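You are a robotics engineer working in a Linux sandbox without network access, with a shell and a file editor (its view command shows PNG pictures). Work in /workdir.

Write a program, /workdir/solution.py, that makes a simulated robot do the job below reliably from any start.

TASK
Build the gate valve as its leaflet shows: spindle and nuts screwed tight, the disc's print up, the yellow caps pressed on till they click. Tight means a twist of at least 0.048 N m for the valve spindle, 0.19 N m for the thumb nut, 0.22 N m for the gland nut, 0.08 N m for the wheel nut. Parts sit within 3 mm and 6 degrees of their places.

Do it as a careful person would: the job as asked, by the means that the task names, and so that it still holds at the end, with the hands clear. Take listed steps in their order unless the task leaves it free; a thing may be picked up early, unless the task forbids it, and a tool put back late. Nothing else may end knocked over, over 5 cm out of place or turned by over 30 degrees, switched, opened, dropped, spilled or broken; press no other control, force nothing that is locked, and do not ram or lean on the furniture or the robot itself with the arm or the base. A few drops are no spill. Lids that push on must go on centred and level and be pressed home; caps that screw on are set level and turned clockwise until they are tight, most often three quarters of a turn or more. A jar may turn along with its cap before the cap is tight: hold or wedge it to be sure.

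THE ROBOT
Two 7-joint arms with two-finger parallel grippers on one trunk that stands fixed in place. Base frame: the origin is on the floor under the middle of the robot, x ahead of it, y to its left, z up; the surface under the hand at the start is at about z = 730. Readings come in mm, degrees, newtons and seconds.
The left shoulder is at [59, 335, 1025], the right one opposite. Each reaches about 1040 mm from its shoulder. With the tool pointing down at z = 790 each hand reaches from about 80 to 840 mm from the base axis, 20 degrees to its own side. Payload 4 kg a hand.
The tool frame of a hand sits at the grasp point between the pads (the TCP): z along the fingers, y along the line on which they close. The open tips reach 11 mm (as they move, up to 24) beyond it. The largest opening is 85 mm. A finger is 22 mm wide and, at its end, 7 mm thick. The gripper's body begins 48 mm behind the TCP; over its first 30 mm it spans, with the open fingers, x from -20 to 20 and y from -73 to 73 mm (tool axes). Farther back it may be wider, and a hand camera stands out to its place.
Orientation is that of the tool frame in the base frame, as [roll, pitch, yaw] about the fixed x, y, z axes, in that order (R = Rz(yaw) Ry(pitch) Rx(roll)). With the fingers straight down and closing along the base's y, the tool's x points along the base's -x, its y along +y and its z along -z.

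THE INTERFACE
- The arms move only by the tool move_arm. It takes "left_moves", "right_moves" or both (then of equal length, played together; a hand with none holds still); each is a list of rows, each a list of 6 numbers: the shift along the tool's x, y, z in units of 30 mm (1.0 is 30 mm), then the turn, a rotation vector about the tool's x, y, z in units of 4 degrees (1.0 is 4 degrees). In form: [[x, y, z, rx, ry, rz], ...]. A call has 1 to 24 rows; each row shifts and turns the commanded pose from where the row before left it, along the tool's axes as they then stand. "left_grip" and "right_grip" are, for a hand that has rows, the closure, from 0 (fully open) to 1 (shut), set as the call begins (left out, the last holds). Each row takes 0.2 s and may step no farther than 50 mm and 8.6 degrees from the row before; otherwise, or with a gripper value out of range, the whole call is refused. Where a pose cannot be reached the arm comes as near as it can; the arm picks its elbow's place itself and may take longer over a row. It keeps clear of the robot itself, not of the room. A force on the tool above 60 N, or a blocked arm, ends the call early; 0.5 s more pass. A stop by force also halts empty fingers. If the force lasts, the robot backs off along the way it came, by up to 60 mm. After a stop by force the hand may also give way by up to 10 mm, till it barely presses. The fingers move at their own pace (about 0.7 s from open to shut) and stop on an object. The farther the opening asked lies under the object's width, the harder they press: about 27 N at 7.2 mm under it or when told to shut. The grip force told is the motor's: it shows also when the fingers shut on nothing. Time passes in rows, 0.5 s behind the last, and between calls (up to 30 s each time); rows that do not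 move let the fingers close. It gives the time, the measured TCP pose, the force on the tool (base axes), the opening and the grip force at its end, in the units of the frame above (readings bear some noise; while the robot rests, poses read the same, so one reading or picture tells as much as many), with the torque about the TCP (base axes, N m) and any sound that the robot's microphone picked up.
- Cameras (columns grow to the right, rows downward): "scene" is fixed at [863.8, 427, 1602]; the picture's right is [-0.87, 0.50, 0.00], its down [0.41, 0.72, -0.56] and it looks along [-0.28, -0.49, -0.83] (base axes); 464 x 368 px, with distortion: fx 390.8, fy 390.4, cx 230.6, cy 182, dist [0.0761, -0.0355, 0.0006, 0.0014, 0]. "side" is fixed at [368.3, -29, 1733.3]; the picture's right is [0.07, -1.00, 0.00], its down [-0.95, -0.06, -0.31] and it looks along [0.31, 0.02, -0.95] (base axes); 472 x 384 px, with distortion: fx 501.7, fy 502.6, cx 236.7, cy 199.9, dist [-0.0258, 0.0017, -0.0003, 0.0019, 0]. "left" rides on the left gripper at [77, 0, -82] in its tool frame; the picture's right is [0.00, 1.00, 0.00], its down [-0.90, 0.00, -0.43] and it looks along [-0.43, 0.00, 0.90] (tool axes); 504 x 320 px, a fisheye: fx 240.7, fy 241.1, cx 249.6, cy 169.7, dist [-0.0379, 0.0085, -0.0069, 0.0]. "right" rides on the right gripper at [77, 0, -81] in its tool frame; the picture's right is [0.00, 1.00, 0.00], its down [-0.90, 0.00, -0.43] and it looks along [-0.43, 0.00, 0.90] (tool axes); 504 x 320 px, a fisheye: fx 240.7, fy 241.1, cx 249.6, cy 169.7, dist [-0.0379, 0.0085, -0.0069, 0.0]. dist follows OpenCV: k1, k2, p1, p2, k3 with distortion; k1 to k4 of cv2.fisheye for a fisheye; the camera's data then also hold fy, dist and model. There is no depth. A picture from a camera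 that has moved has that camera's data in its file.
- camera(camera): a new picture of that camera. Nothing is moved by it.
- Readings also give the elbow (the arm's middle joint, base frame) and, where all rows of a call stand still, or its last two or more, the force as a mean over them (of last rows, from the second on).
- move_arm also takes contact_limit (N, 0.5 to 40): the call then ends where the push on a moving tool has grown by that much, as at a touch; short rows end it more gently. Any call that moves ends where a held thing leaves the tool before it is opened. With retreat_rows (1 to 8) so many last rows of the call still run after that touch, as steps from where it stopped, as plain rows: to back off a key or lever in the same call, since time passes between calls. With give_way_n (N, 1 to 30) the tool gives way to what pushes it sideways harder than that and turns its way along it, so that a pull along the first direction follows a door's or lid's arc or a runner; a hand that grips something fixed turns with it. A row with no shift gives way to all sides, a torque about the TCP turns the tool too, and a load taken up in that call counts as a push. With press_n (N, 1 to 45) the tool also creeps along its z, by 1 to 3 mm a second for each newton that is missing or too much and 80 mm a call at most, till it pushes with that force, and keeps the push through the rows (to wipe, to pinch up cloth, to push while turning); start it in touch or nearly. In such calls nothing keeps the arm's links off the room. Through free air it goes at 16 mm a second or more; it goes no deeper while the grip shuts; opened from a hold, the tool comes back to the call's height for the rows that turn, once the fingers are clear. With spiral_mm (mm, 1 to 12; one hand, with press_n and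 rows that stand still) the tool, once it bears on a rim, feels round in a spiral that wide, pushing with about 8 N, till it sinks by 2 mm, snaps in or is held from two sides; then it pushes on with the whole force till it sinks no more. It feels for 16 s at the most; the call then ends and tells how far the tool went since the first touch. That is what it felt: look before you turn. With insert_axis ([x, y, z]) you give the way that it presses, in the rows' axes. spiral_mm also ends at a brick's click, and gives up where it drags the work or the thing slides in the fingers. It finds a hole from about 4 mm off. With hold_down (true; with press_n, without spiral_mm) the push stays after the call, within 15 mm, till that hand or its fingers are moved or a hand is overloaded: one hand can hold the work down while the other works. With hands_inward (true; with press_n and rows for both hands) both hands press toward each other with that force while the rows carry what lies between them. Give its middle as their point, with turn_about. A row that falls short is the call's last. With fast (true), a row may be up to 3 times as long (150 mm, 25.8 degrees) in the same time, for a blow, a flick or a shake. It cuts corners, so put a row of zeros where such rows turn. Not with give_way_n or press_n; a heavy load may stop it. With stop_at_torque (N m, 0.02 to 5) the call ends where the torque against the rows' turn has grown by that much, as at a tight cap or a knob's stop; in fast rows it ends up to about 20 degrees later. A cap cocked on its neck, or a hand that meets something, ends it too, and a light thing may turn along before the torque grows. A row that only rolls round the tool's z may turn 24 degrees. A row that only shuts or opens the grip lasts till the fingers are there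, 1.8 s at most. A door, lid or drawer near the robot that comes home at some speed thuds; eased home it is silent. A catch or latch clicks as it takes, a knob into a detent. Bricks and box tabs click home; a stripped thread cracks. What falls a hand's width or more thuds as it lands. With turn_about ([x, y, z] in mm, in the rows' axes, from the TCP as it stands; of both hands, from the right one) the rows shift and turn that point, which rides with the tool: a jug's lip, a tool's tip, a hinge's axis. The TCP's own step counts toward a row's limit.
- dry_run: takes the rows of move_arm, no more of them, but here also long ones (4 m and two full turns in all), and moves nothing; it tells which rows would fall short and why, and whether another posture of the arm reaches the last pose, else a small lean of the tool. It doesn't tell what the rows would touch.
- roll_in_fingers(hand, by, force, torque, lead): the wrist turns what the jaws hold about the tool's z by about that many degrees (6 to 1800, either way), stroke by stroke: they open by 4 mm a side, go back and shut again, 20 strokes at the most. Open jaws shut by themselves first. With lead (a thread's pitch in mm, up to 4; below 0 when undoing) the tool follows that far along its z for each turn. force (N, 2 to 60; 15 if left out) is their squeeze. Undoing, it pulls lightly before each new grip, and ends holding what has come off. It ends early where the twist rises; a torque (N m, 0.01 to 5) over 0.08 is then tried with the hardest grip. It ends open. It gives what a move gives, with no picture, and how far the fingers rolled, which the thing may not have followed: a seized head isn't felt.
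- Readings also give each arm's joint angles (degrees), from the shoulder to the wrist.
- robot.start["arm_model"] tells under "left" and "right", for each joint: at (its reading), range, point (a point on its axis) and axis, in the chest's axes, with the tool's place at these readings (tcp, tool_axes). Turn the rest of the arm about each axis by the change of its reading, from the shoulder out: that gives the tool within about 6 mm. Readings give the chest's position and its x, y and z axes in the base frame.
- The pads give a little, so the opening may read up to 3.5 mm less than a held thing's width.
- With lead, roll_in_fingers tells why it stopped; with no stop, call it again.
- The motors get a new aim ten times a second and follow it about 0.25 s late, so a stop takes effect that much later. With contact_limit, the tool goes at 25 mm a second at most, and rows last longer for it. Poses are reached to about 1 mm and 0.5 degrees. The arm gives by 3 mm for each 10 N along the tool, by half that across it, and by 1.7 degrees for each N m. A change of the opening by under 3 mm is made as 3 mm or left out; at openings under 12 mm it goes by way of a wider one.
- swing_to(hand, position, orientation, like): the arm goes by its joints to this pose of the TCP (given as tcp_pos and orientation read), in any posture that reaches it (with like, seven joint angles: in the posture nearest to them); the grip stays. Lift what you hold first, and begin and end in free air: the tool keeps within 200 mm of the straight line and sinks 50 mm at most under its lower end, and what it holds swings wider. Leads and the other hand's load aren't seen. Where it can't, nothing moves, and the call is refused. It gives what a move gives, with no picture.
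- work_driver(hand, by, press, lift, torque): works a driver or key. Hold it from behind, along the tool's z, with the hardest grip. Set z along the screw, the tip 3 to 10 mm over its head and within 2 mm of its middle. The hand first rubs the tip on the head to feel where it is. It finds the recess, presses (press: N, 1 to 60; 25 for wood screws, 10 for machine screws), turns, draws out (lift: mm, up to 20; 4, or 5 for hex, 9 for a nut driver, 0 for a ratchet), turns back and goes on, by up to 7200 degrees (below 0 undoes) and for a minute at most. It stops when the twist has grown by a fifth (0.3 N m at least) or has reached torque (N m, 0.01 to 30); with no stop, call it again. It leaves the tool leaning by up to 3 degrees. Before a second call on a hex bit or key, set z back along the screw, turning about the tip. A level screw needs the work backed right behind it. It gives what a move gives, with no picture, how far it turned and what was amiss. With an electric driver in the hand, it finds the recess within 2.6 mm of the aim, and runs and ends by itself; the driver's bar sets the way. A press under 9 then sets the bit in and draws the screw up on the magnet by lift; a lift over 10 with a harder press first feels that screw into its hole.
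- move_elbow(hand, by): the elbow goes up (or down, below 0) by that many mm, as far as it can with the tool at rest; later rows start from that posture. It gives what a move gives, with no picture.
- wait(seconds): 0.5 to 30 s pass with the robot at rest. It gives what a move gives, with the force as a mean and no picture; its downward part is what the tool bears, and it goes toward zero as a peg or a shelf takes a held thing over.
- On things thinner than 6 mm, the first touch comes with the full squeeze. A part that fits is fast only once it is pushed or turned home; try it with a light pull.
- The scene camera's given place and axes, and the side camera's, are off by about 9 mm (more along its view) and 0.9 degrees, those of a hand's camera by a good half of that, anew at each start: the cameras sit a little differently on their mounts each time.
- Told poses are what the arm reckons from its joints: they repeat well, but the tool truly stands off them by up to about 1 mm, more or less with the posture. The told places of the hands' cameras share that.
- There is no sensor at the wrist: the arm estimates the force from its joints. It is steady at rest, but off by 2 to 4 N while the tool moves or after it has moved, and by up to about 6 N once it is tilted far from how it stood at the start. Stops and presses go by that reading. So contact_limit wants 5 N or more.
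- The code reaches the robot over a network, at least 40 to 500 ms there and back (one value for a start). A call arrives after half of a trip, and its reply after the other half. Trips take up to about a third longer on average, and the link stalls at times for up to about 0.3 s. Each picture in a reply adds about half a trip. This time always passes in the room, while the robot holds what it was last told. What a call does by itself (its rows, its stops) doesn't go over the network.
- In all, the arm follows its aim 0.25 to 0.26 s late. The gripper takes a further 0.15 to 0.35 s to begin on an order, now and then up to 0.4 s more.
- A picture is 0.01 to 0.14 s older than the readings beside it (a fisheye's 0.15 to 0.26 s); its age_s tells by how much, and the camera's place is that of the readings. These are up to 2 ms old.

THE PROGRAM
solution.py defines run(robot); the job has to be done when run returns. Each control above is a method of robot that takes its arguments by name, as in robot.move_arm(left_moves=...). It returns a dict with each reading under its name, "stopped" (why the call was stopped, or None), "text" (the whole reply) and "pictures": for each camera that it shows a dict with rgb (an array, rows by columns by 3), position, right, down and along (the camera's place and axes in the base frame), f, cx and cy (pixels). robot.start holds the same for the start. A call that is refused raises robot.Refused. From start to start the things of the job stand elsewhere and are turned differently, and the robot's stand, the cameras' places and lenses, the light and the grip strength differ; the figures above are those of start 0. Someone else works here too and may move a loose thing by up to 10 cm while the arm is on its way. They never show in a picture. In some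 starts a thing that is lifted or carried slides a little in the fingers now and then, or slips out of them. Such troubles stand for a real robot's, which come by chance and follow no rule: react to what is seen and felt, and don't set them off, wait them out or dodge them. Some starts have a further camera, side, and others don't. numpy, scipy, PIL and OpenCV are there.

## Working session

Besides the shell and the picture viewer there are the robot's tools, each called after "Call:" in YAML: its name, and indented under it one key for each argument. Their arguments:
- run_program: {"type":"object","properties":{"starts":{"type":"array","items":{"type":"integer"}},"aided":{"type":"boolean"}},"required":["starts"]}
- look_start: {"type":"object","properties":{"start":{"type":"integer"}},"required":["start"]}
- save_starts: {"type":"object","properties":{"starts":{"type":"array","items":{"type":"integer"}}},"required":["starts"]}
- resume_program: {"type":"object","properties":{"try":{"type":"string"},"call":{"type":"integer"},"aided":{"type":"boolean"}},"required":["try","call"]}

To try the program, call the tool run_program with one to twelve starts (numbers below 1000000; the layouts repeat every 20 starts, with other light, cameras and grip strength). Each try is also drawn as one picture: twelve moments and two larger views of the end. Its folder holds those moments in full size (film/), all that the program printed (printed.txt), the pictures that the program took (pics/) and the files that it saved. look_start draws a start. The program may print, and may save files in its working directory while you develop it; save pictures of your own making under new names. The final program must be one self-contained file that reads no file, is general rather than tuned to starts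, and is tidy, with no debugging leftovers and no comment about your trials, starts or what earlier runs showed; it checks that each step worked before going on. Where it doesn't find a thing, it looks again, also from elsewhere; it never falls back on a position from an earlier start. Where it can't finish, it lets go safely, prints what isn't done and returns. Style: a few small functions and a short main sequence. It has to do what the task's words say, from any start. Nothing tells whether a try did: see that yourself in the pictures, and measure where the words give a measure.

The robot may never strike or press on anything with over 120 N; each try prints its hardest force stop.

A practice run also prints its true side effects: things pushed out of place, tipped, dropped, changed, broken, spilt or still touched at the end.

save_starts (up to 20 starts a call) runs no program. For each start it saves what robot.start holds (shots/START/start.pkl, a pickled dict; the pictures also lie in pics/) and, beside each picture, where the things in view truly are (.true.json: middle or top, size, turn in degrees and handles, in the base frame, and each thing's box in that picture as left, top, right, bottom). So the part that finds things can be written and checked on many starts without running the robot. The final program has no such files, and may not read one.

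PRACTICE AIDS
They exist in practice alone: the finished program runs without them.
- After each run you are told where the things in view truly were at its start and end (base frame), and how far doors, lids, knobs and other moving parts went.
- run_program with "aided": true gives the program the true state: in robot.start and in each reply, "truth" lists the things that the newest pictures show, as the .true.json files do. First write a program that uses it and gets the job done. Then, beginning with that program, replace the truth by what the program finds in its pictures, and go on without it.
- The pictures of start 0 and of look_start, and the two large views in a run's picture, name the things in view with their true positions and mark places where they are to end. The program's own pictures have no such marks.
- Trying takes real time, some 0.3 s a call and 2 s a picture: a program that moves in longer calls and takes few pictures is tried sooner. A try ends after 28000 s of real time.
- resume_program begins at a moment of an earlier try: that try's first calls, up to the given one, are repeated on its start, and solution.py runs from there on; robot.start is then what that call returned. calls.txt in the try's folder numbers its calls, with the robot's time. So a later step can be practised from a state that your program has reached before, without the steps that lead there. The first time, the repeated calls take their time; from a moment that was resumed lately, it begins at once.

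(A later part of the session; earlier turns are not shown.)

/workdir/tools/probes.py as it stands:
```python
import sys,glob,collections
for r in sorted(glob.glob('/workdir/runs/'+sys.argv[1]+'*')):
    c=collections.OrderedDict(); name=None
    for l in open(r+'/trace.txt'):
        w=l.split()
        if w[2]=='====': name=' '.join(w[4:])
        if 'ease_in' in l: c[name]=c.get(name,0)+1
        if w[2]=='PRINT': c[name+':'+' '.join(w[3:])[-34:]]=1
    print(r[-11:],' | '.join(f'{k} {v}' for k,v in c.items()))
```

Call:
run_program:
  starts: [78,79,80,81,82,83,84,85,86,87,88,89]

```text
start 78: the program ran to its end; ended at 359 s after 195 calls; force stops 0; side effects: none; picture: runs/043_start78/film.png
truly, at the start (base frame, mm): gate wedge middle [769.0, 275.0, 785.0], turned -108.0 degrees; thrust washer middle [735.0, 167.0, 757.0], turned -108.0 degrees; bonnet gasket middle [601.0, 272.0, 758.0], turned -108.0 degrees; valve bonnet middle [599.0, 24.0, 762.0], turned -78.0 degrees; bonnet washer middle [718.0, -199.0, 757.0], turned -78.0 degrees; bonnet washer middle [664.0, -211.0, 757.0], turned -78.0 degrees; packing ring middle [697.0, 298.0, 757.0], turned -108.0 degrees; packing ring middle [680.0, 246.0, 757.0], turned -108.0 degrees; packing ring middle [663.0, 195.0, 757.0], turned -108.0 degrees; packing gland middle [610.0, -222.0, 754.0], turned -78.0 degrees; spare handwheel middle [576.0, -104.0, 734.0], turned -67.0 degrees; wheel disc middle [621.0, -275.0, 757.0], turned -78.0 degrees; valve spindle middle [752.0, 218.0, 807.0], turned -108.0 degrees; thumb nut middle [729.0, -252.0, 755.0], turned -78.0 degrees; stud cap middle [740.0, -305.0, 755.0], turned -78.0 degrees; thumb nut middle [675.0, -263.0, 755.0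], turned -78.0 degrees
truly, at the end (base frame, mm): gate wedge middle [735.0, 247.0, 758.0], turned -22.0 degrees; thrust washer middle [735.0, 168.0, 757.0], turned -108.0 degrees; bonnet gasket middle [601.0, 272.0, 758.0], turned -108.0 degrees; valve bonnet middle [599.0, 24.0, 762.0], turned -78.0 degrees; bonnet washer middle [718.0, -199.0, 757.0], turned -78.0 degrees; bonnet washer middle [664.0, -211.0, 757.0], turned -78.0 degrees; packing ring middle [697.0, 298.0, 757.0], turned -108.0 degrees; packing ring middle [680.0, 247.0, 757.0], turned -108.0 degrees; packing ring middle [663.0, 195.0, 757.0], turned -108.0 degrees; packing gland middle [610.0, -222.0, 754.0], turned -78.0 degrees; spare handwheel middle [576.0, -104.0, 734.0], turned -67.0 degrees; wheel disc middle [621.0, -275.0, 757.0], turned -78.0 degrees; valve spindle middle [814.0, 215.0, 757.0], turned 65.0 degrees; thumb nut middle [729.0, -252.0, 755.0], turned -78.0 degrees; stud cap middle [740.0, -305.0, 755.0], turned -78.0 degrees; thumb nut middle [675.0, -263.0, 755.0], turned -78.0 degrees
#83 the spindle has slid in the fingers; trying again
#178 the spindle does not go on; trying again
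#182 Stopped: the left arm was stopped. Not done: spindle, gasket, thrust washer, bonnet, washer 1, washer 2, thumb nut 1, thumb nut 2, cap 1, cap 2, packing ring 1, packing ring 2, packing ring 3, gland, gland nut, handwheel, disc, wheel nut.
end #195 t359

start 79: the program ran to its end; ended at 2197 s after 975 calls; force stops 0; side effects: none; picture: runs/043_start79/film.png
truly, at the start (base frame, mm): gate wedge middle [770.0, 309.0, 785.0], turned -101.0 degrees; thrust washer middle [751.0, 198.0, 757.0], turned -101.0 degrees; bonnet gasket middle [604.0, 284.0, 758.0], turned -101.0 degrees; valve bonnet middle [639.0, 73.0, 762.0], turned -85.0 degrees; bonnet washer middle [728.0, -208.0, 757.0], turned -76.0 degrees; bonnet washer middle [674.0, -222.0, 757.0], turned -76.0 degrees; packing ring middle [696.0, 322.0, 757.0], turned -101.0 degrees; packing ring middle [686.0, 269.0, 757.0], turned -101.0 degrees; packing ring middle [676.0, 216.0, 757.0], turned -101.0 degrees; packing gland middle [621.0, -235.0, 754.0], turned -76.0 degrees; spare handwheel middle [578.0, -90.0, 734.0], turned -75.0 degrees; wheel disc middle [634.0, -288.0, 757.0], turned -76.0 degrees; valve spindle middle [761.0, 250.0, 807.0], turned -101.0 degrees; thumb nut middle [741.0, -261.0, 755.0], turned -76.0 degrees; stud cap middle [754.0, -313.0, 755.0], turned -76.0 degrees; thumb nut middle [688.0, -274.0, 755.0], turned -76.0 degrees
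truly, at the end (base frame, mm): gate wedge middle [740.0, -20.0, 787.0], turned -92.0 degrees; thrust washer middle [741.0, -21.0, 836.0], turned -101.0 degrees; bonnet gasket middle [740.0, -20.0, 809.0], turned -91.0 degrees; valve bonnet middle [740.0, -20.0, 843.0], turned -91.0 degrees; packing ring middle [740.0, -20.0, 867.0], turned -107.0 degrees; packing ring middle [740.0, -20.0, 861.0], turned -109.0 degrees; packing ring middle [740.0, -20.0, 855.0], turned -96.0 degrees; packing gland middle [740.0, -20.0, 876.0], turned -78.0 degrees; spare handwheel middle [741.0, -21.0, 905.0], turned -91.0 degrees; wheel disc middle [740.0, -21.0, 910.0], turned -78.0 degrees; valve spindle middle [740.0, -20.0, 865.0], turned -91.0 degrees; thumb nut middle [740.0, -74.0, 829.0], turned -33.0 degrees; stud cap middle [740.0, -74.0, 846.0], turned -75.0 degrees; thumb nut middle [740.0, 34.0, 829.0], turned -138.0 degrees; stud cap middle [740.0, 34.0, 846.0], turned -138.0 degrees; gland nut middle [740.0, -20.0, 877.0], turned -28.0 degrees
end #975 t2197

start 80: the program ran to its end; ended at 2432 s after 1071 calls; force stops 0; side effects: none; picture: runs/043_start80/film.png
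truly, at the start (base frame, mm): gate wedge middle [735.0, 276.0, 785.0], turned -96.0 degrees; thrust washer middle [724.0, 163.0, 757.0], turned -96.0 degrees; bonnet gasket middle [571.0, 238.0, 758.0], turned -96.0 degrees; valve bonnet middle [621.0, 33.0, 762.0], turned -76.0 degrees; bonnet washer middle [744.0, -276.0, 757.0], turned -110.0 degrees; bonnet washer middle [692.0, -257.0, 757.0], turned -110.0 degrees; packing ring middle [660.0, 283.0, 757.0], turned -96.0 degrees; packing ring middle [654.0, 229.0, 757.0], turned -96.0 degrees; packing ring middle [648.0, 176.0, 757.0], turned -96.0 degrees; packing gland middle [640.0, -238.0, 754.0], turned -110.0 degrees; spare handwheel middle [611.0, -122.0, 734.0], turned -49.0 degrees; wheel disc middle [622.0, -288.0, 757.0], turned -110.0 degrees; valve spindle middle [730.0, 216.0, 807.0], turned -96.0 degrees; thumb nut middle [725.0, -326.0, 755.0], turned -110.0 degrees; stud cap middle [706.0, -377.0, 755.0], turned -110.0 degrees; thumb nut middle [673.0, -307.0, 755.0], turned -110.0 degrees
truly, at the end (base frame, mm): gate wedge middle [740.0, -20.0, 787.0], turned -92.0 degrees; thrust washer middle [740.0, -20.0, 836.0], turned -103.0 degrees; bonnet gasket middle [741.0, -20.0, 809.0], turned -90.0 degrees; valve bonnet middle [740.0, -21.0, 843.0], turned -90.0 degrees; packing ring middle [740.0, -20.0, 867.0], turned -100.0 degrees; packing ring middle [740.0, -20.0, 861.0], turned -100.0 degrees; packing ring middle [740.0, -20.0, 855.0], turned -96.0 degrees; packing gland middle [740.0, -20.0, 876.0], turned -119.0 degrees; spare handwheel middle [741.0, -21.0, 905.0], turned -91.0 degrees; wheel disc middle [741.0, -21.0, 910.0], turned -116.0 degrees; valve spindle middle [741.0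, -21.0, 865.0], turned -92.0 degrees; thumb nut middle [740.0, -74.0, 829.0], turned -65.0 degrees; stud cap middle [740.0, -74.0, 846.0], turned -87.0 degrees; thumb nut middle [740.0, 34.0, 829.0], turned -169.0 degrees; stud cap middle [740.0, 34.0, 846.0], turned -151.0 degrees; gland nut middle [740.0, -21.0, 877.0], turned -61.0 degrees
#168 the gasket has tipped in the fingers; trying again
#279 the bonnet was not found standing within reach; trying again
638 REFUSED swing_to it found no way there; nothing moved
960 REFUSED swing_to it found no way there; nothing moved
end #1071 t2432

start 81: the program ran to its end; ended at 2233 s after 1089 calls; force stops 0; side effects: none; picture: runs/043_start81/film.png
truly, at the start (base frame, mm): gate wedge middle [742.0, 285.0, 785.0], turned -84.0 degrees; thrust washer middle [755.0, 173.0, 757.0], turned -84.0 degrees; bonnet gasket middle [590.0, 214.0, 758.0], turned -84.0 degrees; valve bonnet middle [592.0, 30.0, 762.0], turned -103.0 degrees; bonnet washer middle [758.0, -195.0, 757.0], turned -91.0 degrees; bonnet washer middle [703.0, -194.0, 757.0], turned -91.0 degrees; packing ring middle [667.0, 277.0, 757.0], turned -84.0 degrees; packing ring middle [673.0, 223.0, 757.0], turned -84.0 degrees; packing ring middle [678.0, 169.0, 757.0], turned -84.0 degrees; packing gland middle [648.0, -194.0, 754.0], turned -91.0 degrees; spare handwheel middle [554.0, -97.0, 734.0], turned -79.0 degrees; wheel disc middle [647.0, -248.0, 757.0], turned -91.0 degrees; valve spindle middle [750.0, 226.0, 807.0], turned -84.0 degrees; thumb nut middle [757.0, -249.0, 755.0], turned -91.0 degrees; stud cap middle [757.0, -303.0, 755.0], turned -91.0 degrees; thumb nut middle [702.0, -248.0, 755.0],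 turned -91.0 degrees
truly, at the end (base frame, mm): gate wedge middle [740.0, -20.0, 787.0], turned -92.0 degrees; bonnet gasket middle [740.0, -20.0, 809.0], turned -90.0 degrees; valve bonnet middle [740.0, -21.0, 843.0], turned -91.0 degrees; bonnet washer middle [739.0, -74.0, 821.0], turned -61.0 degrees; packing ring middle [740.0, -21.0, 867.0], turned -112.0 degrees; packing ring middle [740.0, -21.0, 861.0], turned -96.0 degrees; packing gland middle [740.0, -21.0, 876.0], turned -118.0 degrees; spare handwheel middle [739.0, -21.0, 905.0], turned -92.0 degrees; wheel disc middle [739.0, -21.0, 910.0], turned -91.0 degrees; valve spindle middle [740.0, -21.0, 865.0], turned -93.0 degrees; thumb nut middle [643.0, -12.0, 737.0], turned 72.0 degrees; stud cap middle [740.0, -74.0, 846.0], turned -65.0 degrees; thumb nut middle [740.0, 34.0, 829.0], turned -157.0 degrees; stud cap middle [740.0, 34.0, 846.0], turned -154.0 degrees; gland nut middle [740.0, -21.0, 877.0], turned -44.0 degrees; wheel nut middle [739.0, -21.0, 917.0], turned -47.0 degrees
#442 the fingers missed the thumb nut 2; trying again
#468 the thumb nut 2 slipped out of the fingers; trying again
#512 the thumb nut 2 was not found standing within reach; trying again
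#556 the thumb nut 2 was not found standing within reach; trying again
#600 the thumb nut 2 was not found standing within reach; trying again
#649 the thumb nut 2 was not found standing within reach
#651 FAILED thumb nut 2 the thumb nut 2 could not be put on
end #1089 t2233

start 82: the program ran to its end; ended at 2228 s after 986 calls; force stops 0; side effects: none; picture: runs/043_start82/film.png
truly, at the start (base frame, mm): gate wedge middle [747.0, 306.0, 785.0], turned -95.0 degrees; thrust washer middle [739.0, 193.0, 757.0], turned -95.0 degrees; bonnet gasket middle [585.0, 266.0, 758.0], turned -95.0 degrees; valve bonnet middle [589.0, 18.0, 762.0], turned -79.0 degrees; bonnet washer middle [727.0, -224.0, 757.0], turned -83.0 degrees; bonnet washer middle [672.0, -230.0, 757.0], turned -83.0 degrees; packing ring middle [672.0, 312.0, 757.0], turned -95.0 degrees; packing ring middle [667.0, 258.0, 757.0], turned -95.0 degrees; packing ring middle [662.0, 204.0, 757.0], turned -95.0 degrees; packing gland middle [618.0, -237.0, 754.0], turned -83.0 degrees; spare handwheel middle [578.0, -124.0, 734.0], turned -96.0 degrees; wheel disc middle [624.0, -290.0, 757.0], turned -83.0 degrees; valve spindle middle [743.0, 246.0, 807.0], turned -95.0 degrees; thumb nut middle [733.0, -277.0, 755.0], turned -83.0 degrees; stud cap middle [740.0, -331.0, 755.0], turned -83.0 degrees; thumb nut middle [679.0, -284.0, 755.0], turned -83.0 degrees
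truly, at the end (base frame, mm): gate wedge middle [740.0, -20.0, 787.0], turned -92.0 degrees; bonnet gasket middle [740.0, -21.0, 809.0], turned -90.0 degrees; valve bonnet middle [740.0, -21.0, 843.0], turned -91.0 degrees; packing ring middle [739.0, -21.0, 867.0], turned -111.0 degrees; packing ring middle [739.0, -21.0, 861.0], turned -100.0 degrees; packing gland middle [739.0, -21.0, 876.0], turned -87.0 degrees; spare handwheel middle [739.0, -21.0, 905.0], turned -91.0 degrees; wheel disc middle [739.0, -21.0, 910.0], turned -88.0 degrees; valve spindle middle [740.0, -21.0, 865.0], turned -91.0 degrees; thumb nut middle [740.0, -74.0, 829.0], turned -50.0 degrees; stud cap middle [740.0, -74.0, 846.0], turned -57.0 degrees; thumb nut middle [740.0, 34.0, 829.0], turned -157.0 degrees; stud cap middle [740.0, 34.0, 846.0], turned -147.0 degrees; gland nut middle [740.0, -21.0, 877.0], turned -49.0 degrees; wheel nut middle [739.0, -21.0, 917.0], turned -39.0 degrees; pegged parts board middle [649.0, -287.0, 745.0], turned -83.0 degrees
214 REFUSED swing_to it found no way there; nothing moved
end #986 t2228

start 83: the program ran to its end; ended at 2473 s after 976 calls; force stops 0; side effects: none; picture: runs/043_start83/film.png
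truly, at the start (base frame, mm): gate wedge middle [769.0, 284.0, 785.0], turned -90.0 degrees; thrust washer middle [769.0, 171.0, 757.0], turned -90.0 degrees; bonnet gasket middle [610.0, 230.0, 758.0], turned -90.0 degrees; valve bonnet middle [616.0, 26.0, 762.0], turned -88.0 degrees; bonnet washer middle [789.0, -251.0, 757.0], turned -93.0 degrees; bonnet washer middle [734.0, -248.0, 757.0], turned -93.0 degrees; packing ring middle [693.0, 283.0, 757.0], turned -90.0 degrees; packing ring middle [693.0, 229.0, 757.0], turned -90.0 degrees; packing ring middle [692.0, 175.0, 757.0], turned -90.0 degrees; packing gland middle [679.0, -245.0, 754.0], turned -93.0 degrees; spare handwheel middle [563.0, -108.0, 734.0], turned -68.0 degrees; wheel disc middle [676.0, -299.0, 757.0], turned -93.0 degrees; valve spindle middle [770.0, 224.0, 807.0], turned -90.0 degrees; thumb nut middle [786.0, -305.0, 755.0], turned -93.0 degrees; stud cap middle [783.0, -358.0, 755.0], turned -93.0 degrees; thumb nut middle [731.0, -302.0, 755.0], turned -93.0 degrees
truly, at the end (base frame, mm): gate wedge middle [740.0, -20.0, 787.0], turned -92.0 degrees; thrust washer middle [741.0, -21.0, 836.0], turned -105.0 degrees; bonnet gasket middle [740.0, -20.0, 809.0], turned -90.0 degrees; valve bonnet middle [740.0, -20.0, 843.0], turned -90.0 degrees; packing ring middle [741.0, -21.0, 867.0], turned -99.0 degrees; packing ring middle [741.0, -21.0, 861.0], turned -98.0 degrees; packing ring middle [741.0, -21.0, 855.0], turned -104.0 degrees; packing gland middle [740.0, -21.0, 876.0], turned -119.0 degrees; spare handwheel middle [741.0, -21.0, 905.0], turned -91.0 degrees; wheel disc middle [741.0, -21.0, 910.0], turned -91.0 degrees; valve spindle middle [741.0, -21.0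, 865.0], turned -91.0 degrees; thumb nut middle [740.0, -74.0, 829.0], turned -56.0 degrees; stud cap middle [740.0, -74.0, 846.0], turned -63.0 degrees; thumb nut middle [740.0, 34.0, 829.0], turned -162.0 degrees; stud cap middle [740.0, 34.0, 846.0], turned -131.0 degrees; gland nut middle [740.0, -20.0, 877.0], turned -51.0 degrees
end #976 t2473

start 84: the program ran to its end; ended at 2154 s after 976 calls; force stops 0; side effects: none; picture: runs/043_start84/film.png
truly, at the start (base frame, mm): gate wedge middle [742.0, 274.0, 785.0], turned -98.0 degrees; thrust washer middle [729.0, 162.0, 757.0], turned -98.0 degrees; bonnet gasket middle [578.0, 241.0, 758.0], turned -98.0 degrees; valve bonnet middle [590.0, 39.0, 762.0], turned -95.0 degrees; bonnet washer middle [761.0, -268.0, 757.0], turned -100.0 degrees; bonnet washer middle [707.0, -259.0, 757.0], turned -100.0 degrees; packing ring middle [667.0, 284.0, 757.0], turned -98.0 degrees; packing ring middle [660.0, 230.0, 757.0], turned -98.0 degrees; packing ring middle [653.0, 177.0, 757.0], turned -98.0 degrees; packing gland middle [653.0, -249.0, 754.0], turned -100.0 degrees; spare handwheel middle [609.0, -159.0, 734.0], turned -88.0 degrees; wheel disc middle [644.0, -302.0, 757.0], turned -100.0 degrees; valve spindle middle [736.0, 215.0, 807.0], turned -98.0 degrees; thumb nut middle [752.0, -321.0, 755.0], turned -100.0 degrees; stud cap middle [742.0, -375.0, 755.0], turned -100.0 degrees; thumb nut middle [698.0, -312.0, 755.0], turned -100.0 degrees
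truly, at the end (base frame, mm): gate wedge middle [740.0, -20.0, 787.0], turned -92.0 degrees; thrust washer middle [740.0, -20.0, 836.0], turned -111.0 degrees; bonnet gasket middle [739.0, -20.0, 809.0], turned -90.0 degrees; valve bonnet middle [740.0, -21.0, 843.0], turned -91.0 degrees; packing ring middle [740.0, -20.0, 867.0], turned -110.0 degrees; packing ring middle [740.0, -20.0, 861.0], turned -107.0 degrees; packing ring middle [740.0, -20.0, 855.0], turned -117.0 degrees; packing gland middle [740.0, -20.0, 876.0], turned -102.0 degrees; spare handwheel middle [740.0, -21.0, 905.0], turned -92.0 degrees; wheel disc middle [740.0, -21.0, 910.0], turned -107.0 degrees; valve spindle middle [740.0, -20.0, 865.0], turned -92.0 degrees; thumb nut middle [740.0, -74.0, 829.0], turned -64.0 degrees; stud cap middle [740.0, -74.0, 846.0], turned -75.0 degrees; thumb nut middle [740.0, 34.0, 829.0], turned -170.0 degrees; stud cap middle [740.0, 34.0, 846.0], turned -138.0 degrees; gland nut middle [740.0, -21.0, 877.0], turned -59.0 degrees
end #976 t2154

start 85: the program ran to its end; ended at 2670 s after 1084 calls; force stops 0; side effects: none; picture: runs/043_start85/film.png
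truly, at the start (base frame, mm): gate wedge middle [789.0, 281.0, 785.0], turned -120.0 degrees; thrust washer middle [733.0, 183.0, 757.0], turned -120.0 degrees; bonnet gasket middle [624.0, 314.0, 758.0], turned -120.0 degrees; valve bonnet middle [595.0, 26.0, 762.0], turned -90.0 degrees; bonnet washer middle [789.0, -318.0, 757.0], turned -128.0 degrees; bonnet washer middle [746.0, -284.0, 757.0], turned -128.0 degrees; packing ring middle [723.0, 319.0, 757.0], turned -120.0 degrees; packing ring middle [696.0, 272.0, 757.0], turned -120.0 degrees; packing ring middle [668.0, 225.0, 757.0], turned -120.0 degrees; packing gland middle [702.0, -250.0, 754.0], turned -128.0 degrees; spare handwheel middle [592.0, -112.0, 734.0], turned -62.0 degrees; wheel disc middle [669.0, -293.0, 757.0], turned -128.0 degrees; valve spindle middle [760.0, 229.0, 807.0], turned -120.0 degrees; thumb nut middle [756.0, -361.0, 755.0], turned -128.0 degrees; stud cap middle [722.0, -403.0, 755.0], turned -128.0 degrees; thumb nut middle [712.0, -327.0, 755.0], turned -128.0 degrees
truly, at the end (base frame, mm): gate wedge middle [740.0, -20.0, 787.0], turned -92.0 degrees; thrust washer middle [740.0, -20.0, 836.0], turned -144.0 degrees; bonnet gasket middle [740.0, -20.0, 809.0], turned 90.0 degrees; valve bonnet middle [740.0, -21.0, 843.0], turned -90.0 degrees; bonnet washer middle [740.0, -74.0, 821.0], turned -102.0 degrees; bonnet washer middle [740.0, 34.0, 821.0], turned -168.0 degrees; packing ring middle [740.0, -21.0, 867.0], turned -129.0 degrees; packing ring middle [740.0, -20.0, 861.0], turned -121.0 degrees; packing ring middle [740.0, -21.0, 855.0], turned -138.0 degrees; packing gland middle [740.0, -21.0, 876.0], turned -130.0 degrees; spare handwheel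 middle [740.0, -21.0, 904.0], turned -92.0 degrees; wheel disc middle [740.0, -21.0, 910.0], turned -128.0 degrees; valve spindle middle [740.0, -20.0, 865.0], turned -92.0 degrees; thumb nut middle [740.0, -74.0, 829.0], turned -56.0 degrees; stud cap middle [740.0, -74.0, 846.0], turned -103.0 degrees; thumb nut middle [740.0, 34.0, 829.0], turned 170.0 degrees
#179 the gasket has tipped in the fingers; trying again
#211 the gasket has tipped in the fingers; trying again
end #1084 t2670

start 86: the program ran to its end; ended at 2321 s after 976 calls; force stops 0; side effects: none; picture: runs/043_start86/film.png
truly, at the start (base frame, mm): gate wedge middle [768.0, 299.0, 785.0], turned -99.0 degrees; thrust washer middle [752.0, 187.0, 757.0], turned -99.0 degrees; bonnet gasket middle [603.0, 269.0, 758.0], turned -99.0 degrees; valve bonnet middle [586.0, 14.0, 762.0], turned -79.0 degrees; bonnet washer middle [755.0, -248.0, 757.0], turned -100.0 degrees; bonnet washer middle [701.0, -239.0, 757.0], turned -100.0 degrees; packing ring middle [693.0, 310.0, 757.0], turned -99.0 degrees; packing ring middle [685.0, 257.0, 757.0], turned -99.0 degrees; packing ring middle [677.0, 203.0, 757.0], turned -99.0 degrees; packing gland middle [647.0, -229.0, 754.0], turned -100.0 degrees; spare handwheel middle [619.0, -120.0, 734.0], turned -57.0 degrees; wheel disc middle [637.0, -282.0, 757.0], turned -100.0 degrees; valve spindle middle [760.0, 240.0, 807.0], turned -99.0 degrees; thumb nut middle [746.0, -301.0, 755.0], turned -100.0 degrees; stud cap middle [736.0, -355.0, 755.0], turned -100.0 degrees; thumb nut middle [691.0, -292.0, 755.0], turned -100.0 degrees
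truly, at the end (base frame, mm): gate wedge middle [740.0, -20.0, 787.0], turned -92.0 degrees; thrust washer middle [740.0, -21.0, 836.0], turned -102.0 degrees; bonnet gasket middle [739.0, -20.0, 809.0], turned -90.0 degrees; valve bonnet middle [740.0, -21.0, 843.0], turned -91.0 degrees; packing ring middle [740.0, -21.0, 867.0], turned -103.0 degrees; packing ring middle [740.0, -21.0, 861.0], turned -108.0 degrees; packing ring middle [740.0, -21.0, 855.0], turned -107.0 degrees; packing gland middle [740.0, -21.0, 876.0], turned -102.0 degrees; spare handwheel middle [741.0, -21.0, 905.0], turned -94.0 degrees; wheel disc middle [741.0, -22.0, 910.0], turned -101.0 degrees; valve spindle middle [740.0, -21.0, 865.0], turned -91.0 degrees; thumb nut middle [740.0, -74.0, 829.0], turned -63.0 degrees; stud cap middle [740.0, -74.0, 846.0], turned -75.0 degrees; thumb nut middle [740.0, 34.0, 829.0], turned -167.0 degrees; stud cap middle [740.0, 34.0, 846.0], turned -138.0 degrees; gland nut middle [740.0, -21.0, 877.0], turned -59.0 degrees
end #976 t2321

start 87: the program ran to its end; ended at 2528 s after 981 calls; force stops 0; side effects: none; picture: runs/043_start87/film.png
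truly, at the start (base frame, mm): gate wedge middle [727.0, 290.0, 785.0], turned -89.0 degrees; thrust washer middle [731.0, 177.0, 757.0], turned -89.0 degrees; bonnet gasket middle [570.0, 232.0, 758.0], turned -89.0 degrees; valve bonnet middle [568.0, 44.0, 762.0], turned -78.0 degrees; bonnet washer middle [755.0, -301.0, 757.0], turned -125.0 degrees; bonnet washer middle [710.0, -270.0, 757.0], turned -125.0 degrees; packing ring middle [652.0, 288.0, 757.0], turned -89.0 degrees; packing ring middle [653.0, 234.0, 757.0], turned -89.0 degrees; packing ring middle [654.0, 180.0, 757.0], turned -89.0 degrees; packing gland middle [665.0, -238.0, 754.0], turned -125.0 degrees; spare handwheel middle [575.0, -90.0, 734.0], turned -100.0 degrees; wheel disc middle [634.0, -283.0, 757.0], turned -125.0 degrees; valve spindle middle [730.0, 230.0, 807.0], turned -89.0 degrees; thumb nut middle [724.0, -346.0, 755.0], turned -125.0 degrees; stud cap middle [694.0, -390.0, 755.0], turned -125.0 degrees; thumb nut middle [679.0, -314.0, 755.0], turned -125.0 degrees
truly, at the end (base frame, mm): gate wedge middle [740.0, -20.0, 787.0], turned -92.0 degrees; thrust washer middle [740.0, -20.0, 836.0], turned -106.0 degrees; bonnet gasket middle [740.0, -20.0, 809.0], turned -90.0 degrees; valve bonnet middle [740.0, -20.0, 843.0], turned -91.0 degrees; packing ring middle [740.0, -20.0, 867.0], turned -94.0 degrees; packing ring middle [740.0, -20.0, 861.0], turned -93.0 degrees; packing ring middle [740.0, -20.0, 855.0], turned -96.0 degrees; packing gland middle [740.0, -20.0, 876.0], turned -125.0 degrees; spare handwheel middle [740.0, -21.0, 905.0], turned -92.0 degrees; wheel disc middle [740.0, -21.0, 910.0], turned -125.0 degrees; valve spindle middle [740.0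, -21.0, 865.0], turned -91.0 degrees; thumb nut middle [740.0, -74.0, 829.0], turned -66.0 degrees; stud cap middle [740.0, -74.0, 846.0], turned -99.0 degrees; thumb nut middle [740.0, 34.0, 829.0], turned 164.0 degrees; stud cap middle [740.0, 34.0, 846.0], turned -160.0 degrees; gland nut middle [740.0, -20.0, 877.0], turned -88.0 degrees
556 REFUSED swing_to it found no way there; nothing moved
593 REFUSED swing_to it found no way there; nothing moved
end #981 t2528

start 88: the program ran to its end; ended at 2245 s after 976 calls; force stops 0; side effects: none; picture: runs/043_start88/film.png
truly, at the start (base frame, mm): gate wedge middle [738.0, 317.0, 785.0], turned -76.0 degrees; thrust washer middle [768.0, 208.0, 757.0], turned -76.0 degrees; bonnet gasket middle [598.0, 225.0, 758.0], turned -76.0 degrees; valve bonnet middle [567.0, 19.0, 762.0], turned -92.0 degrees; bonnet washer middle [761.0, -239.0, 757.0], turned -97.0 degrees; bonnet washer middle [706.0, -233.0, 757.0], turned -97.0 degrees; packing ring middle [665.0, 298.0, 757.0], turned -76.0 degrees; packing ring middle [679.0, 245.0, 757.0], turned -76.0 degrees; packing ring middle [692.0, 193.0, 757.0], turned -76.0 degrees; packing gland middle [652.0, -226.0, 754.0], turned -97.0 degrees; spare handwheel middle [566.0, -112.0, 734.0], turned -74.0 degrees; wheel disc middle [645.0, -280.0, 757.0], turned -97.0 degrees; valve spindle middle [754.0, 260.0, 807.0], turned -76.0 degrees; thumb nut middle [755.0, -293.0, 755.0], turned -97.0 degrees; stud cap middle [748.0, -346.0, 755.0], turned -97.0 degrees; thumb nut middle [700.0, -286.0, 755.0], turned -97.0 degrees
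truly, at the end (base frame, mm): gate wedge middle [740.0, -20.0, 787.0], turned -92.0 degrees; thrust washer middle [739.0, -20.0, 835.0], turned -83.0 degrees; bonnet gasket middle [740.0, -20.0, 809.0], turned -91.0 degrees; valve bonnet middle [740.0, -20.0, 843.0], turned -91.0 degrees; bonnet washer middle [739.0, -74.0, 821.0], turned -77.0 degrees; bonnet washer middle [740.0, 34.0, 821.0], turned -134.0 degrees; packing ring middle [740.0, -20.0, 867.0], turned -88.0 degrees; packing ring middle [740.0, -20.0, 861.0], turned -87.0 degrees; packing ring middle [740.0, -20.0, 855.0], turned -87.0 degrees; packing gland middle [740.0, -20.0, 876.0], turned -97.0 degrees; spare handwheel middle [740.0, -20.0, 904.0], turned -92.0 degrees; wheel disc middle [740.0, -20.0, 910.0], turned -100.0 degrees; valve spindle middle [740.0, -20.0, 865.0], turned -92.0 degrees; thumb nut middle [740.0, -74.0, 829.0], turned -55.0 degrees; stud cap middle [740.0, -74.0, 846.0], turned -71.0 degrees; thumb nut middle [740.0, 34.0, 829.0], turned -162.0 degrees
end #976 t2245

start 89: the program ran to its end; ended at 2515 s after 1062 calls; force stops 0; side effects: none; picture: runs/043_start89/film.png
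truly, at the start (base frame, mm): gate wedge middle [771.0, 298.0, 785.0], turned -86.0 degrees; thrust washer middle [780.0, 185.0, 757.0], turned -86.0 degrees; bonnet gasket middle [616.0, 231.0, 758.0], turned -86.0 degrees; valve bonnet middle [572.0, 24.0, 762.0], turned -59.0 degrees; bonnet washer middle [761.0, -217.0, 757.0], turned -98.0 degrees; bonnet washer middle [706.0, -209.0, 757.0], turned -98.0 degrees; packing ring middle [695.0, 291.0, 757.0], turned -86.0 degrees; packing ring middle [699.0, 237.0, 757.0], turned -86.0 degrees; packing ring middle [703.0, 183.0, 757.0], turned -86.0 degrees; packing gland middle [652.0, -201.0, 754.0], turned -98.0 degrees; spare handwheel middle [610.0, -112.0, 734.0], turned -73.0 degrees; wheel disc middle [644.0, -255.0, 757.0], turned -98.0 degrees; valve spindle middle [776.0, 238.0, 807.0], turned -86.0 degrees; thumb nut middle [753.0, -271.0, 755.0], turned -98.0 degrees; stud cap middle [745.0, -324.0, 755.0], turned -98.0 degrees; thumb nut middle [698.0, -263.0, 755.0], turned -98.0 degrees
truly, at the end (base frame, mm): gate wedge middle [740.0, -20.0, 787.0], turned -92.0 degrees; thrust washer middle [740.0, -20.0, 835.0], turned -118.0 degrees; bonnet gasket middle [740.0, -20.0, 809.0], turned -91.0 degrees; valve bonnet middle [740.0, -20.0, 843.0], turned -91.0 degrees; packing ring middle [740.0, -20.0, 867.0], turned -95.0 degrees; packing ring middle [740.0, -20.0, 861.0], turned -89.0 degrees; packing ring middle [740.0, -20.0, 855.0], turned -94.0 degrees; packing gland middle [740.0, -20.0, 876.0], turned -99.0 degrees; spare handwheel middle [739.0, -21.0, 904.0], turned -92.0 degrees; wheel disc middle [739.0, -20.0, 910.0], turned -97.0 degrees; valve spindle middle [739.0, -20.0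, 865.0], turned -92.0 degrees; thumb nut middle [740.0, -74.0, 829.0], turned -57.0 degrees; stud cap middle [740.0, -74.0, 846.0], turned -73.0 degrees; thumb nut middle [740.0, 34.0, 829.0], turned -160.0 degrees; stud cap middle [740.0, 34.0, 846.0], turned -135.0 degrees; gland nut middle [740.0, -20.0, 877.0], turned -48.0 degrees
#442 the fingers missed the thumb nut 2; trying again
#950 the wheel nut slipped out of the fingers; trying again
end #1062 t2515
```

```bash
cd /workdir; python3 tools/probes.py 043; sed -n '/==== 1 /,$p' runs/043_start78/trace.txt | cut -c1-130; sed -n 78,96p runs/043_start78/log.txt | cut -c1-220;  sed -n 176,195p runs/043_start78/log.txt | cut -c1-260
```

```text
043_start78 spindle: slid in the fingers; trying again 1 | spindle 22 | spindle:indle does not go on; trying again 1 | spindle:d nut, handwheel, disc, wheel nut. 1
043_start79 
043_start80 gasket 1 | gasket:ipped in the fingers; trying again 1 | bonnet:tanding within reach; trying again 1 | bonnet 1 | gland nut 4
043_start81 thumb nut 2:ssed the thumb nut 2; trying again 1 | thumb nut 2:d out of the fingers; trying again 1 | thumb nut 2:tanding within reach; trying again 1 | thumb nut 2:as not found standing within reach 1 | thumb nut 2:he thumb nut 2 could not be put on 1
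043_start82 
043_start83 
043_start84 
043_start85 gasket:ipped in the fingers; trying again 1
043_start86 
043_start87 
043_start88 
043_start89 thumb nut 2:ssed the thumb nut 2; trying again 1 | gland nut 4 | wheel nut:d out of the fingers; trying again 1
#68 t135 ==== 1 spindle
#72 t141 search see_place v72 d[-1.21 -0.36  0.    0.  ] s0.96
#72 t141 place spindle [752.11 218.38 748.   -18.18]
#77 t150 search approach v77 d[-0.4  -0.66  0.    0.  ] s0.72
#82 t161 fetch spindle w6.8 h-18 point[-58.45  -0.    86.69] later0
#83 t163 PRINT the spindle has slid in the fingers; trying again
#89 t182 lower put_back z762.8 (+15.8) xy[ 1.51 -0.36] F[2.3 0.6 0.3] STOP
#95 t190 search see_place v95 d[-1.23 -0.67  0.    0.  ] s0.93
#95 t190 place spindle [751.71 217.72 748.   -18.18]
#100 t200 search approach v100 d[-1.06  0.83  0.    0.  ] s0.86
#105 t211 fetch spindle w9.9 h-18 point[-57.26  -0.    87.09] later0
#112 t223 lower descend z822.6 (+3.6) xy[ 1.14 -0.19] F[1.7 2.3 4.2]
#115 t228 lower ease_in z822.8 (+4.7) xy[ 1.53 -0.  ] F[2.  0.9 3.9]
#118 t232 lower ease_in z822.8 (+4.7) xy[ 2.03 -0.17] F[0.8 1.5 4.1]
#121 t236 lower ease_in z822.9 (+4.7) xy[ 1.73 -1.14] F[2.2 0.9 2.9]
#124 t241 lower ease_in z823.1 (+4.9) xy[ 1.97 -0.16] F[2.3 2.9 2.2]
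#127 t245 lower ease_in z823.0 (+4.8) xy[ 1.5  -0.09] F[2.9 1.5 2.3]
#130 t250 lower ease_in z823.0 (+4.8) xy[ 1.7  -0.13] F[ 1.6 -0.1  3.5]
#133 t254 lower ease_in z823.1 (+4.9) xy[ 1.12 -0.58] F[2.1 2.3 2.8]
#136 t258 lower ease_in z823.0 (+4.8) xy[2.2  0.06] F[1.5 2.4 3.6]
#139 t263 lower ease_in z823.0 (+4.8) xy[ 2.12 -0.35] F[3.1 0.9 2.3]
#142 t267 lower ease_in z823.1 (+4.9) xy[ 1.82 -0.46] F[1.9 1.6 3.1]
#145 t272 lower ease_in z822.9 (+4.7) xy[ 1.92 -0.35] F[2.9 0.7 3.5]
#148 t276 lower ease_in z823.1 (+4.9) xy[ 2.3  -1.17] F[2.2 1.7 4.6]
#151 t280 lower ease_in z823.3 (+5.1) xy[ 2.2  -0.91] F[3.6 0.3 1.3]
#154 t285 lower ease_in z823.1 (+4.9) xy[1.4  0.21] F[1.8 0.8 3.7]
#157 t289 lower ease_in z823.3 (+5.1) xy[ 2.22 -0.22] F[1.1 1.6 3.7]
#160 t293 lower ease_in z823.0 (+4.9) xy[ 1.54 -0.42] F[1.1 1.4 1.7]
#163 t298 lower ease_in z823.1 (+4.9) xy[ 1.62 -0.65] F[2.4 2.2 1.9]
#166 t302 lower ease_in z823.4 (+5.2) xy[ 1.72 -0.44] F[2.5 2.  2.5]
#169 t306 lower ease_in z823.5 (+5.4) xy[ 1.94 -0.45] F[1.7 1.9 1.6]
#172 t310 lower ease_in z823.5 (+5.3) xy[ 1.58 -1.15] F[2.3 2.2 3.7]
#175 t315 lower ease_in z823.7 (+5.5) xy[ 1.78 -1.04] F[2.7 1.5 2.5]
#178 t319 lower ease_in z823.8 (+5.6) xy[ 1.88 -0.94] F[0.6 3.5 5.1]
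#178 t319 PRINT the spindle does not go on; trying again
#182 t332 PRINT Stopped: the left arm was stopped. Not done: spindle, gasket, thrust washer, bonnet, washer 1, washer 2, thumb nut
#190 t351 lower put_back z796.1 (+49.1) xy[ 8.61 -1.72] F[ 2.2  2.2 -0.4] STOP
78 t151.3 move_arm left 1 {} p 744.5 220.2 902.7 o 179.8 -38.0 -18.1 F 2.8 1.4 0.3 T -0.46 0.51 -0.52 w 22.8 g 0.2 q 2 40 -6 91 -19 13 30
79 t154.6 move_arm left 12 {'contact_limit': 12} p 744.8 220.3 857.2 o 179.8 -38.0 -18.1 F 1.8 0.5 -0.6 T -0.23 0.26 -0.16 w 22.8 g 0.1 q -0 44 -9 93 -19 7 32
80 t156.0 move_arm left 3 {'contact_limit': 9} p 744.5 219.5 851.6 o 179.8 -37.9 -18.1 F 1.3 0.1 0.2 T -0.19 0.24 -0.23 w 22.8 g 0.1 q -0 45 -10 93 -19 6 32
81 t157.6 move_arm left 1 {'left_grip': 1.0} p 744.7 219.8 852.3 o 179.8 -38.0 -18.1 F 1.3 0.4 0.4 T -0.21 0.22 -0.25 w 9.9 g 43.5 q -0 45 -10 93 -19 6 32
82 t161.1 move_arm left 10 {} p 744.3 219.5 888.8 o 179.8 -38.0 -18.1 F 2.0 1.1 -2.7 T -0.34 0.14 -0.60 w 6.8 g 43.5 q 1 41 -7 92 -19 11 30
83 t163.2 move_arm left 6 {} p 633.6 36.6 931.8 o 179.9 -38.0 -18.1 F 1.4 0.8 -0.9 T -0.38 0.46 -0.39 w 6.8 g 43.6 q 45 32 21 100 -16 12 2
84 t168.4 move_arm left 22 {} p 633.7 36.4 1039.5 o 180.0 -38.0 -18.1 F 2.4 1.6 -0.4 T -0.31 0.43 -0.39 w 6.8 g 43.7 q 50 25 28 91 -11 29 -2
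85 t171.5 move_arm left 7 {} p 745.2 218.5 1090.6 o 180.0 -38.0 -18.1 F 1.2 1.4 -3.1 T -0.50 0.09 -0.26 w 6.8 g 43.8 q 17 28 19 74 -26 44 28
86 t173.9 swing_to left 0 {} p 744.9 219.6 1089.0 o -180.0 -37.8 -18.2 F 2.3 1.6 -0.9 T -0.56 0.38 -0.43 w 6.8 g 43.6 q 10 28 8 73 -18 43 23
87 t175.9 move_arm left 6 {} p 744.6 220.3 892.5 o -179.9 -37.8 -18.2 F 1.6 0.0 0.3 T -0.17 0.35 -0.27 w 6.8 g 43.6 q 3 40 -4 91 -24 12 35
88 t180.5 move_arm left 21 {'contact_limit': 9} p 746.2 220.2 867.1 o -179.9 -37.9 -18.2 F 0.3 1.7 0.9 T -0.34 0.14 -0.41 w 6.8 g 43.7 q 1 43 -7 92 -24 8 36 stopped in row 19 (left hand): the force on the tool changed by
89 t182.4 move_arm left 8 {'contact_limit': 9} p 745.5 219.6 867.0 o -179.8 -38.4 -18.3 F 2.3 0.6 0.3 T -0.43 0.38 -0.35 w 6.8 g 43.7 q 1 43 -8 93 -24 7 36 stopped in row 5 (left hand): the force on the tool changed by a
90 t184.0 move_arm left 1 {'left_grip': 0.74} p 745.0 220.0 867.1 o 180.0 -37.9 -18.2 F 3.4 2.9 0.6 T -0.47 0.56 -0.49 w 22.1 g 0.1 q 1 43 -7 92 -24 8 36
91 t185.6 move_arm left 4 {} p 744.4 220.3 1004.0 o 180.0 -37.8 -18.1 F 3.0 2.9 0.6 T -0.55 0.52 -0.46 w 22.1 g 0.1 q 8 32 3 83 -20 29 27
92 t187.6 move_arm left 6 {} p 733.3 -19.6 1003.5 o -179.8 -38.1 0.0 F 4.7 3.7 0.3 T -0.61 0.66 -0.58 w 22.1 g 0.0 q 52 47 37 62 -9 44 -29
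93 t188.8 swing_to left 0 {} p 732.8 -20.1 1003.9 o 179.9 -38.3 0.0 F 3.7 0.6 -0.4 T -0.27 0.55 -0.09 w 22.1 g 0.0 q 52 47 37 62 -9 43 -28
94 t190.4 move_arm left 4 {'left_grip': 0.47} p 733.1 -20.1 875.3 o -180.0 -38.1 0.0 F 1.1 0.2 -0.6 T -0.27 0.18 -0.28 w 44.9 g 0.0 q 53 55 35 72 -10 27 -31
95 camera left
96 t194.3 move_arm left 9 {} p 744.4 219.1 1003.6 o -180.0 -37.9 -18.1 F 2.5 -0.5 -1.0 T -0.20 0.30 -0.08 w 44.9 g 0.0 q 7 32 2 84 -18 29 25
176 t315.8 move_arm left 1 {} p 733.1 -23.9 930.3 o 179.7 -38.1 0.2 F 1.5 1.1 -2.0 T -0.32 0.56 -0.38 w 9.9 g 43.7 q 51 50 30 68 -3 34 -35
177 t316.7 move_arm left 1 {} p 733.6 -24.7 930.4 o 179.9 -38.4 0.0 F 1.0 2.2 -3.0 T -0.25 0.37 -0.39 w 9.9 g 43.5 q 51 50 31 68 -2 34 -35
178 t318.9 move_arm left 7 {'contact_limit': 9} p 733.8 -24.7 927.6 o 179.7 -38.5 0.1 F 0.6 3.5 5.1 T -0.48 0.60 -0.43 w 9.9 g 43.8 q 51 50 31 68 -2 33 -35
179 t324.6 move_arm left 24 {} p 734.1 -24.8 1040.2 o 179.7 -38.0 0.1 F 2.5 1.6 -4.3 T -0.40 0.41 -0.58 w 9.9 g 43.8 q 49 45 30 56 -2 50 -32
180 t327.8 move_arm left 8 {} p 742.3 220.5 1091.3 o -179.9 -37.9 -18.4 F 2.5 2.4 -5.2 T -0.56 0.25 -0.54 w 9.9 g 44.2 q 11 28 8 74 -18 43 24
181 t329.7 swing_to left 0 {} p 742.4 221.4 1088.4 o -179.9 -37.9 -18.4 F 2.2 2.3 -3.6 T -0.40 0.31 -0.35 w 9.9 g 44.1 q 9 28 6 74 -17 42 23
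182 t332.3 move_arm left 6 {} p 752.9 219.1 927.6 o -179.1 -41.5 -18.8 F 5.3 -0.5 -0.8 T -0.28 0.84 -0.41 w 9.5 g 43.5 q 2 38 -6 92 -22 11 34 stopped in row 6 (left hand): the arm was blocked; the commanded pose is now the measured one
183 t337.5 move_arm left 22 {} p 753.2 220.1 1035.8 o -178.9 -41.6 -18.9 F 3.2 1.8 -4.9 T -0.54 0.27 -0.60 w 9.5 g 43.9 q 6 30 1 83 -19 27 27
184 t338.9 move_arm left 3 {} p 743.4 222.5 1087.8 o 179.9 -38.2 -18.2 F 1.9 0.1 -1.9 T -0.05 0.46 -0.30 w 9.5 g 43.6 q 8 28 4 74 -16 41 22
185 t340.0 swing_to left 0 {} p 742.5 221.1 1088.7 o 179.9 -38.3 -18.2 F 1.6 0.4 -3.2 T -0.29 0.33 -0.33 w 9.5 g 43.9 q 8 28 4 75 -16 41 22
186 t342.0 move_arm left 6 {} p 745.9 221.3 903.5 o -180.0 -38.7 -18.2 F 2.7 0.1 10.8 T -0.39 0.58 -0.28 w 9.5 g 43.1 q 1 40 -6 91 -20 12 32
187 t344.3 move_arm left 24 {'contact_limit': 9} p 748.4 220.1 902.3 o -179.8 -39.8 -18.3 F 1.9 1.0 1.7 T -0.36 0.51 -0.32 w 9.5 g 44.3 q 1 40 -8 92 -20 10 32 stopped in row 8 (left hand): the force on the tool changed by as much as was asked; the commanded po
188 t346.4 move_arm left 24 {'contact_limit': 9} p 748.2 219.9 901.3 o -179.8 -39.6 -18.4 F 0.3 0.9 0.0 T -0.25 0.39 -0.13 w 9.5 g 43.6 q 1 40 -8 92 -20 10 32 stopped in row 7 (left hand): the force on the tool changed by as much as was asked; the commanded po
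189 t348.6 move_arm left 24 {'contact_limit': 9} p 749.0 219.8 900.2 o -179.7 -39.8 -18.4 F 2.9 2.9 -3.4 T -0.58 0.41 -0.50 w 9.5 g 43.8 q 1 40 -8 92 -20 10 32 stopped in row 7 (left hand): the force on the tool changed by as much as was asked; the commanded p
190 t350.6 move_arm left 24 {'contact_limit': 9} p 748.3 220.0 899.7 o -179.7 -39.6 -18.4 F 2.2 2.2 -0.4 T -0.34 0.66 -0.41 w 9.5 g 43.4 q 1 40 -8 92 -20 10 32 stopped in row 6 (left hand): the force on the tool changed by as much as was asked; the commanded p
191 t352.0 move_arm left 1 {'left_grip': 0.74} p 748.3 220.2 900.8 o -179.8 -39.8 -18.3 F 1.5 0.2 1.4 T -0.23 0.42 -0.20 w 22.1 g 0.1 q 0 40 -8 92 -20 10 32
192 t354.2 move_arm left 3 {} p 749.7 219.5 1003.8 o -179.8 -39.8 -18.3 F 0.2 1.6 -0.1 T -0.49 0.14 -0.30 w 21.8 g 0.0 q 5 32 -1 85 -18 26 26
193 t356.4 move_arm left 6 {} p 513.7 338.8 999.4 o 179.5 -39.3 0.2 F 2.5 0.5 0.6 T -0.11 0.49 -0.26 w 21.8 g 0.0 q 4 3 8 128 -15 10 17
194 t358.0 swing_to left 0 {} p 513.0 340.5 1003.0 o 179.7 -38.1 0.1 F 3.0 0.4 -0.3 T -0.20 0.61 -0.23 w 21.8 g 0.0 q 5 2 9 127 -12 13 14
195 t359.2 move_arm left 2 {} p 512.9 340.4 1002.9 o 179.7 -38.1 0.0 F 3.0 0.4 -0.3 T -0.20 0.61 -0.23 w 21.8 g 0.1 q 5 2 9 127 -12 13 14
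```

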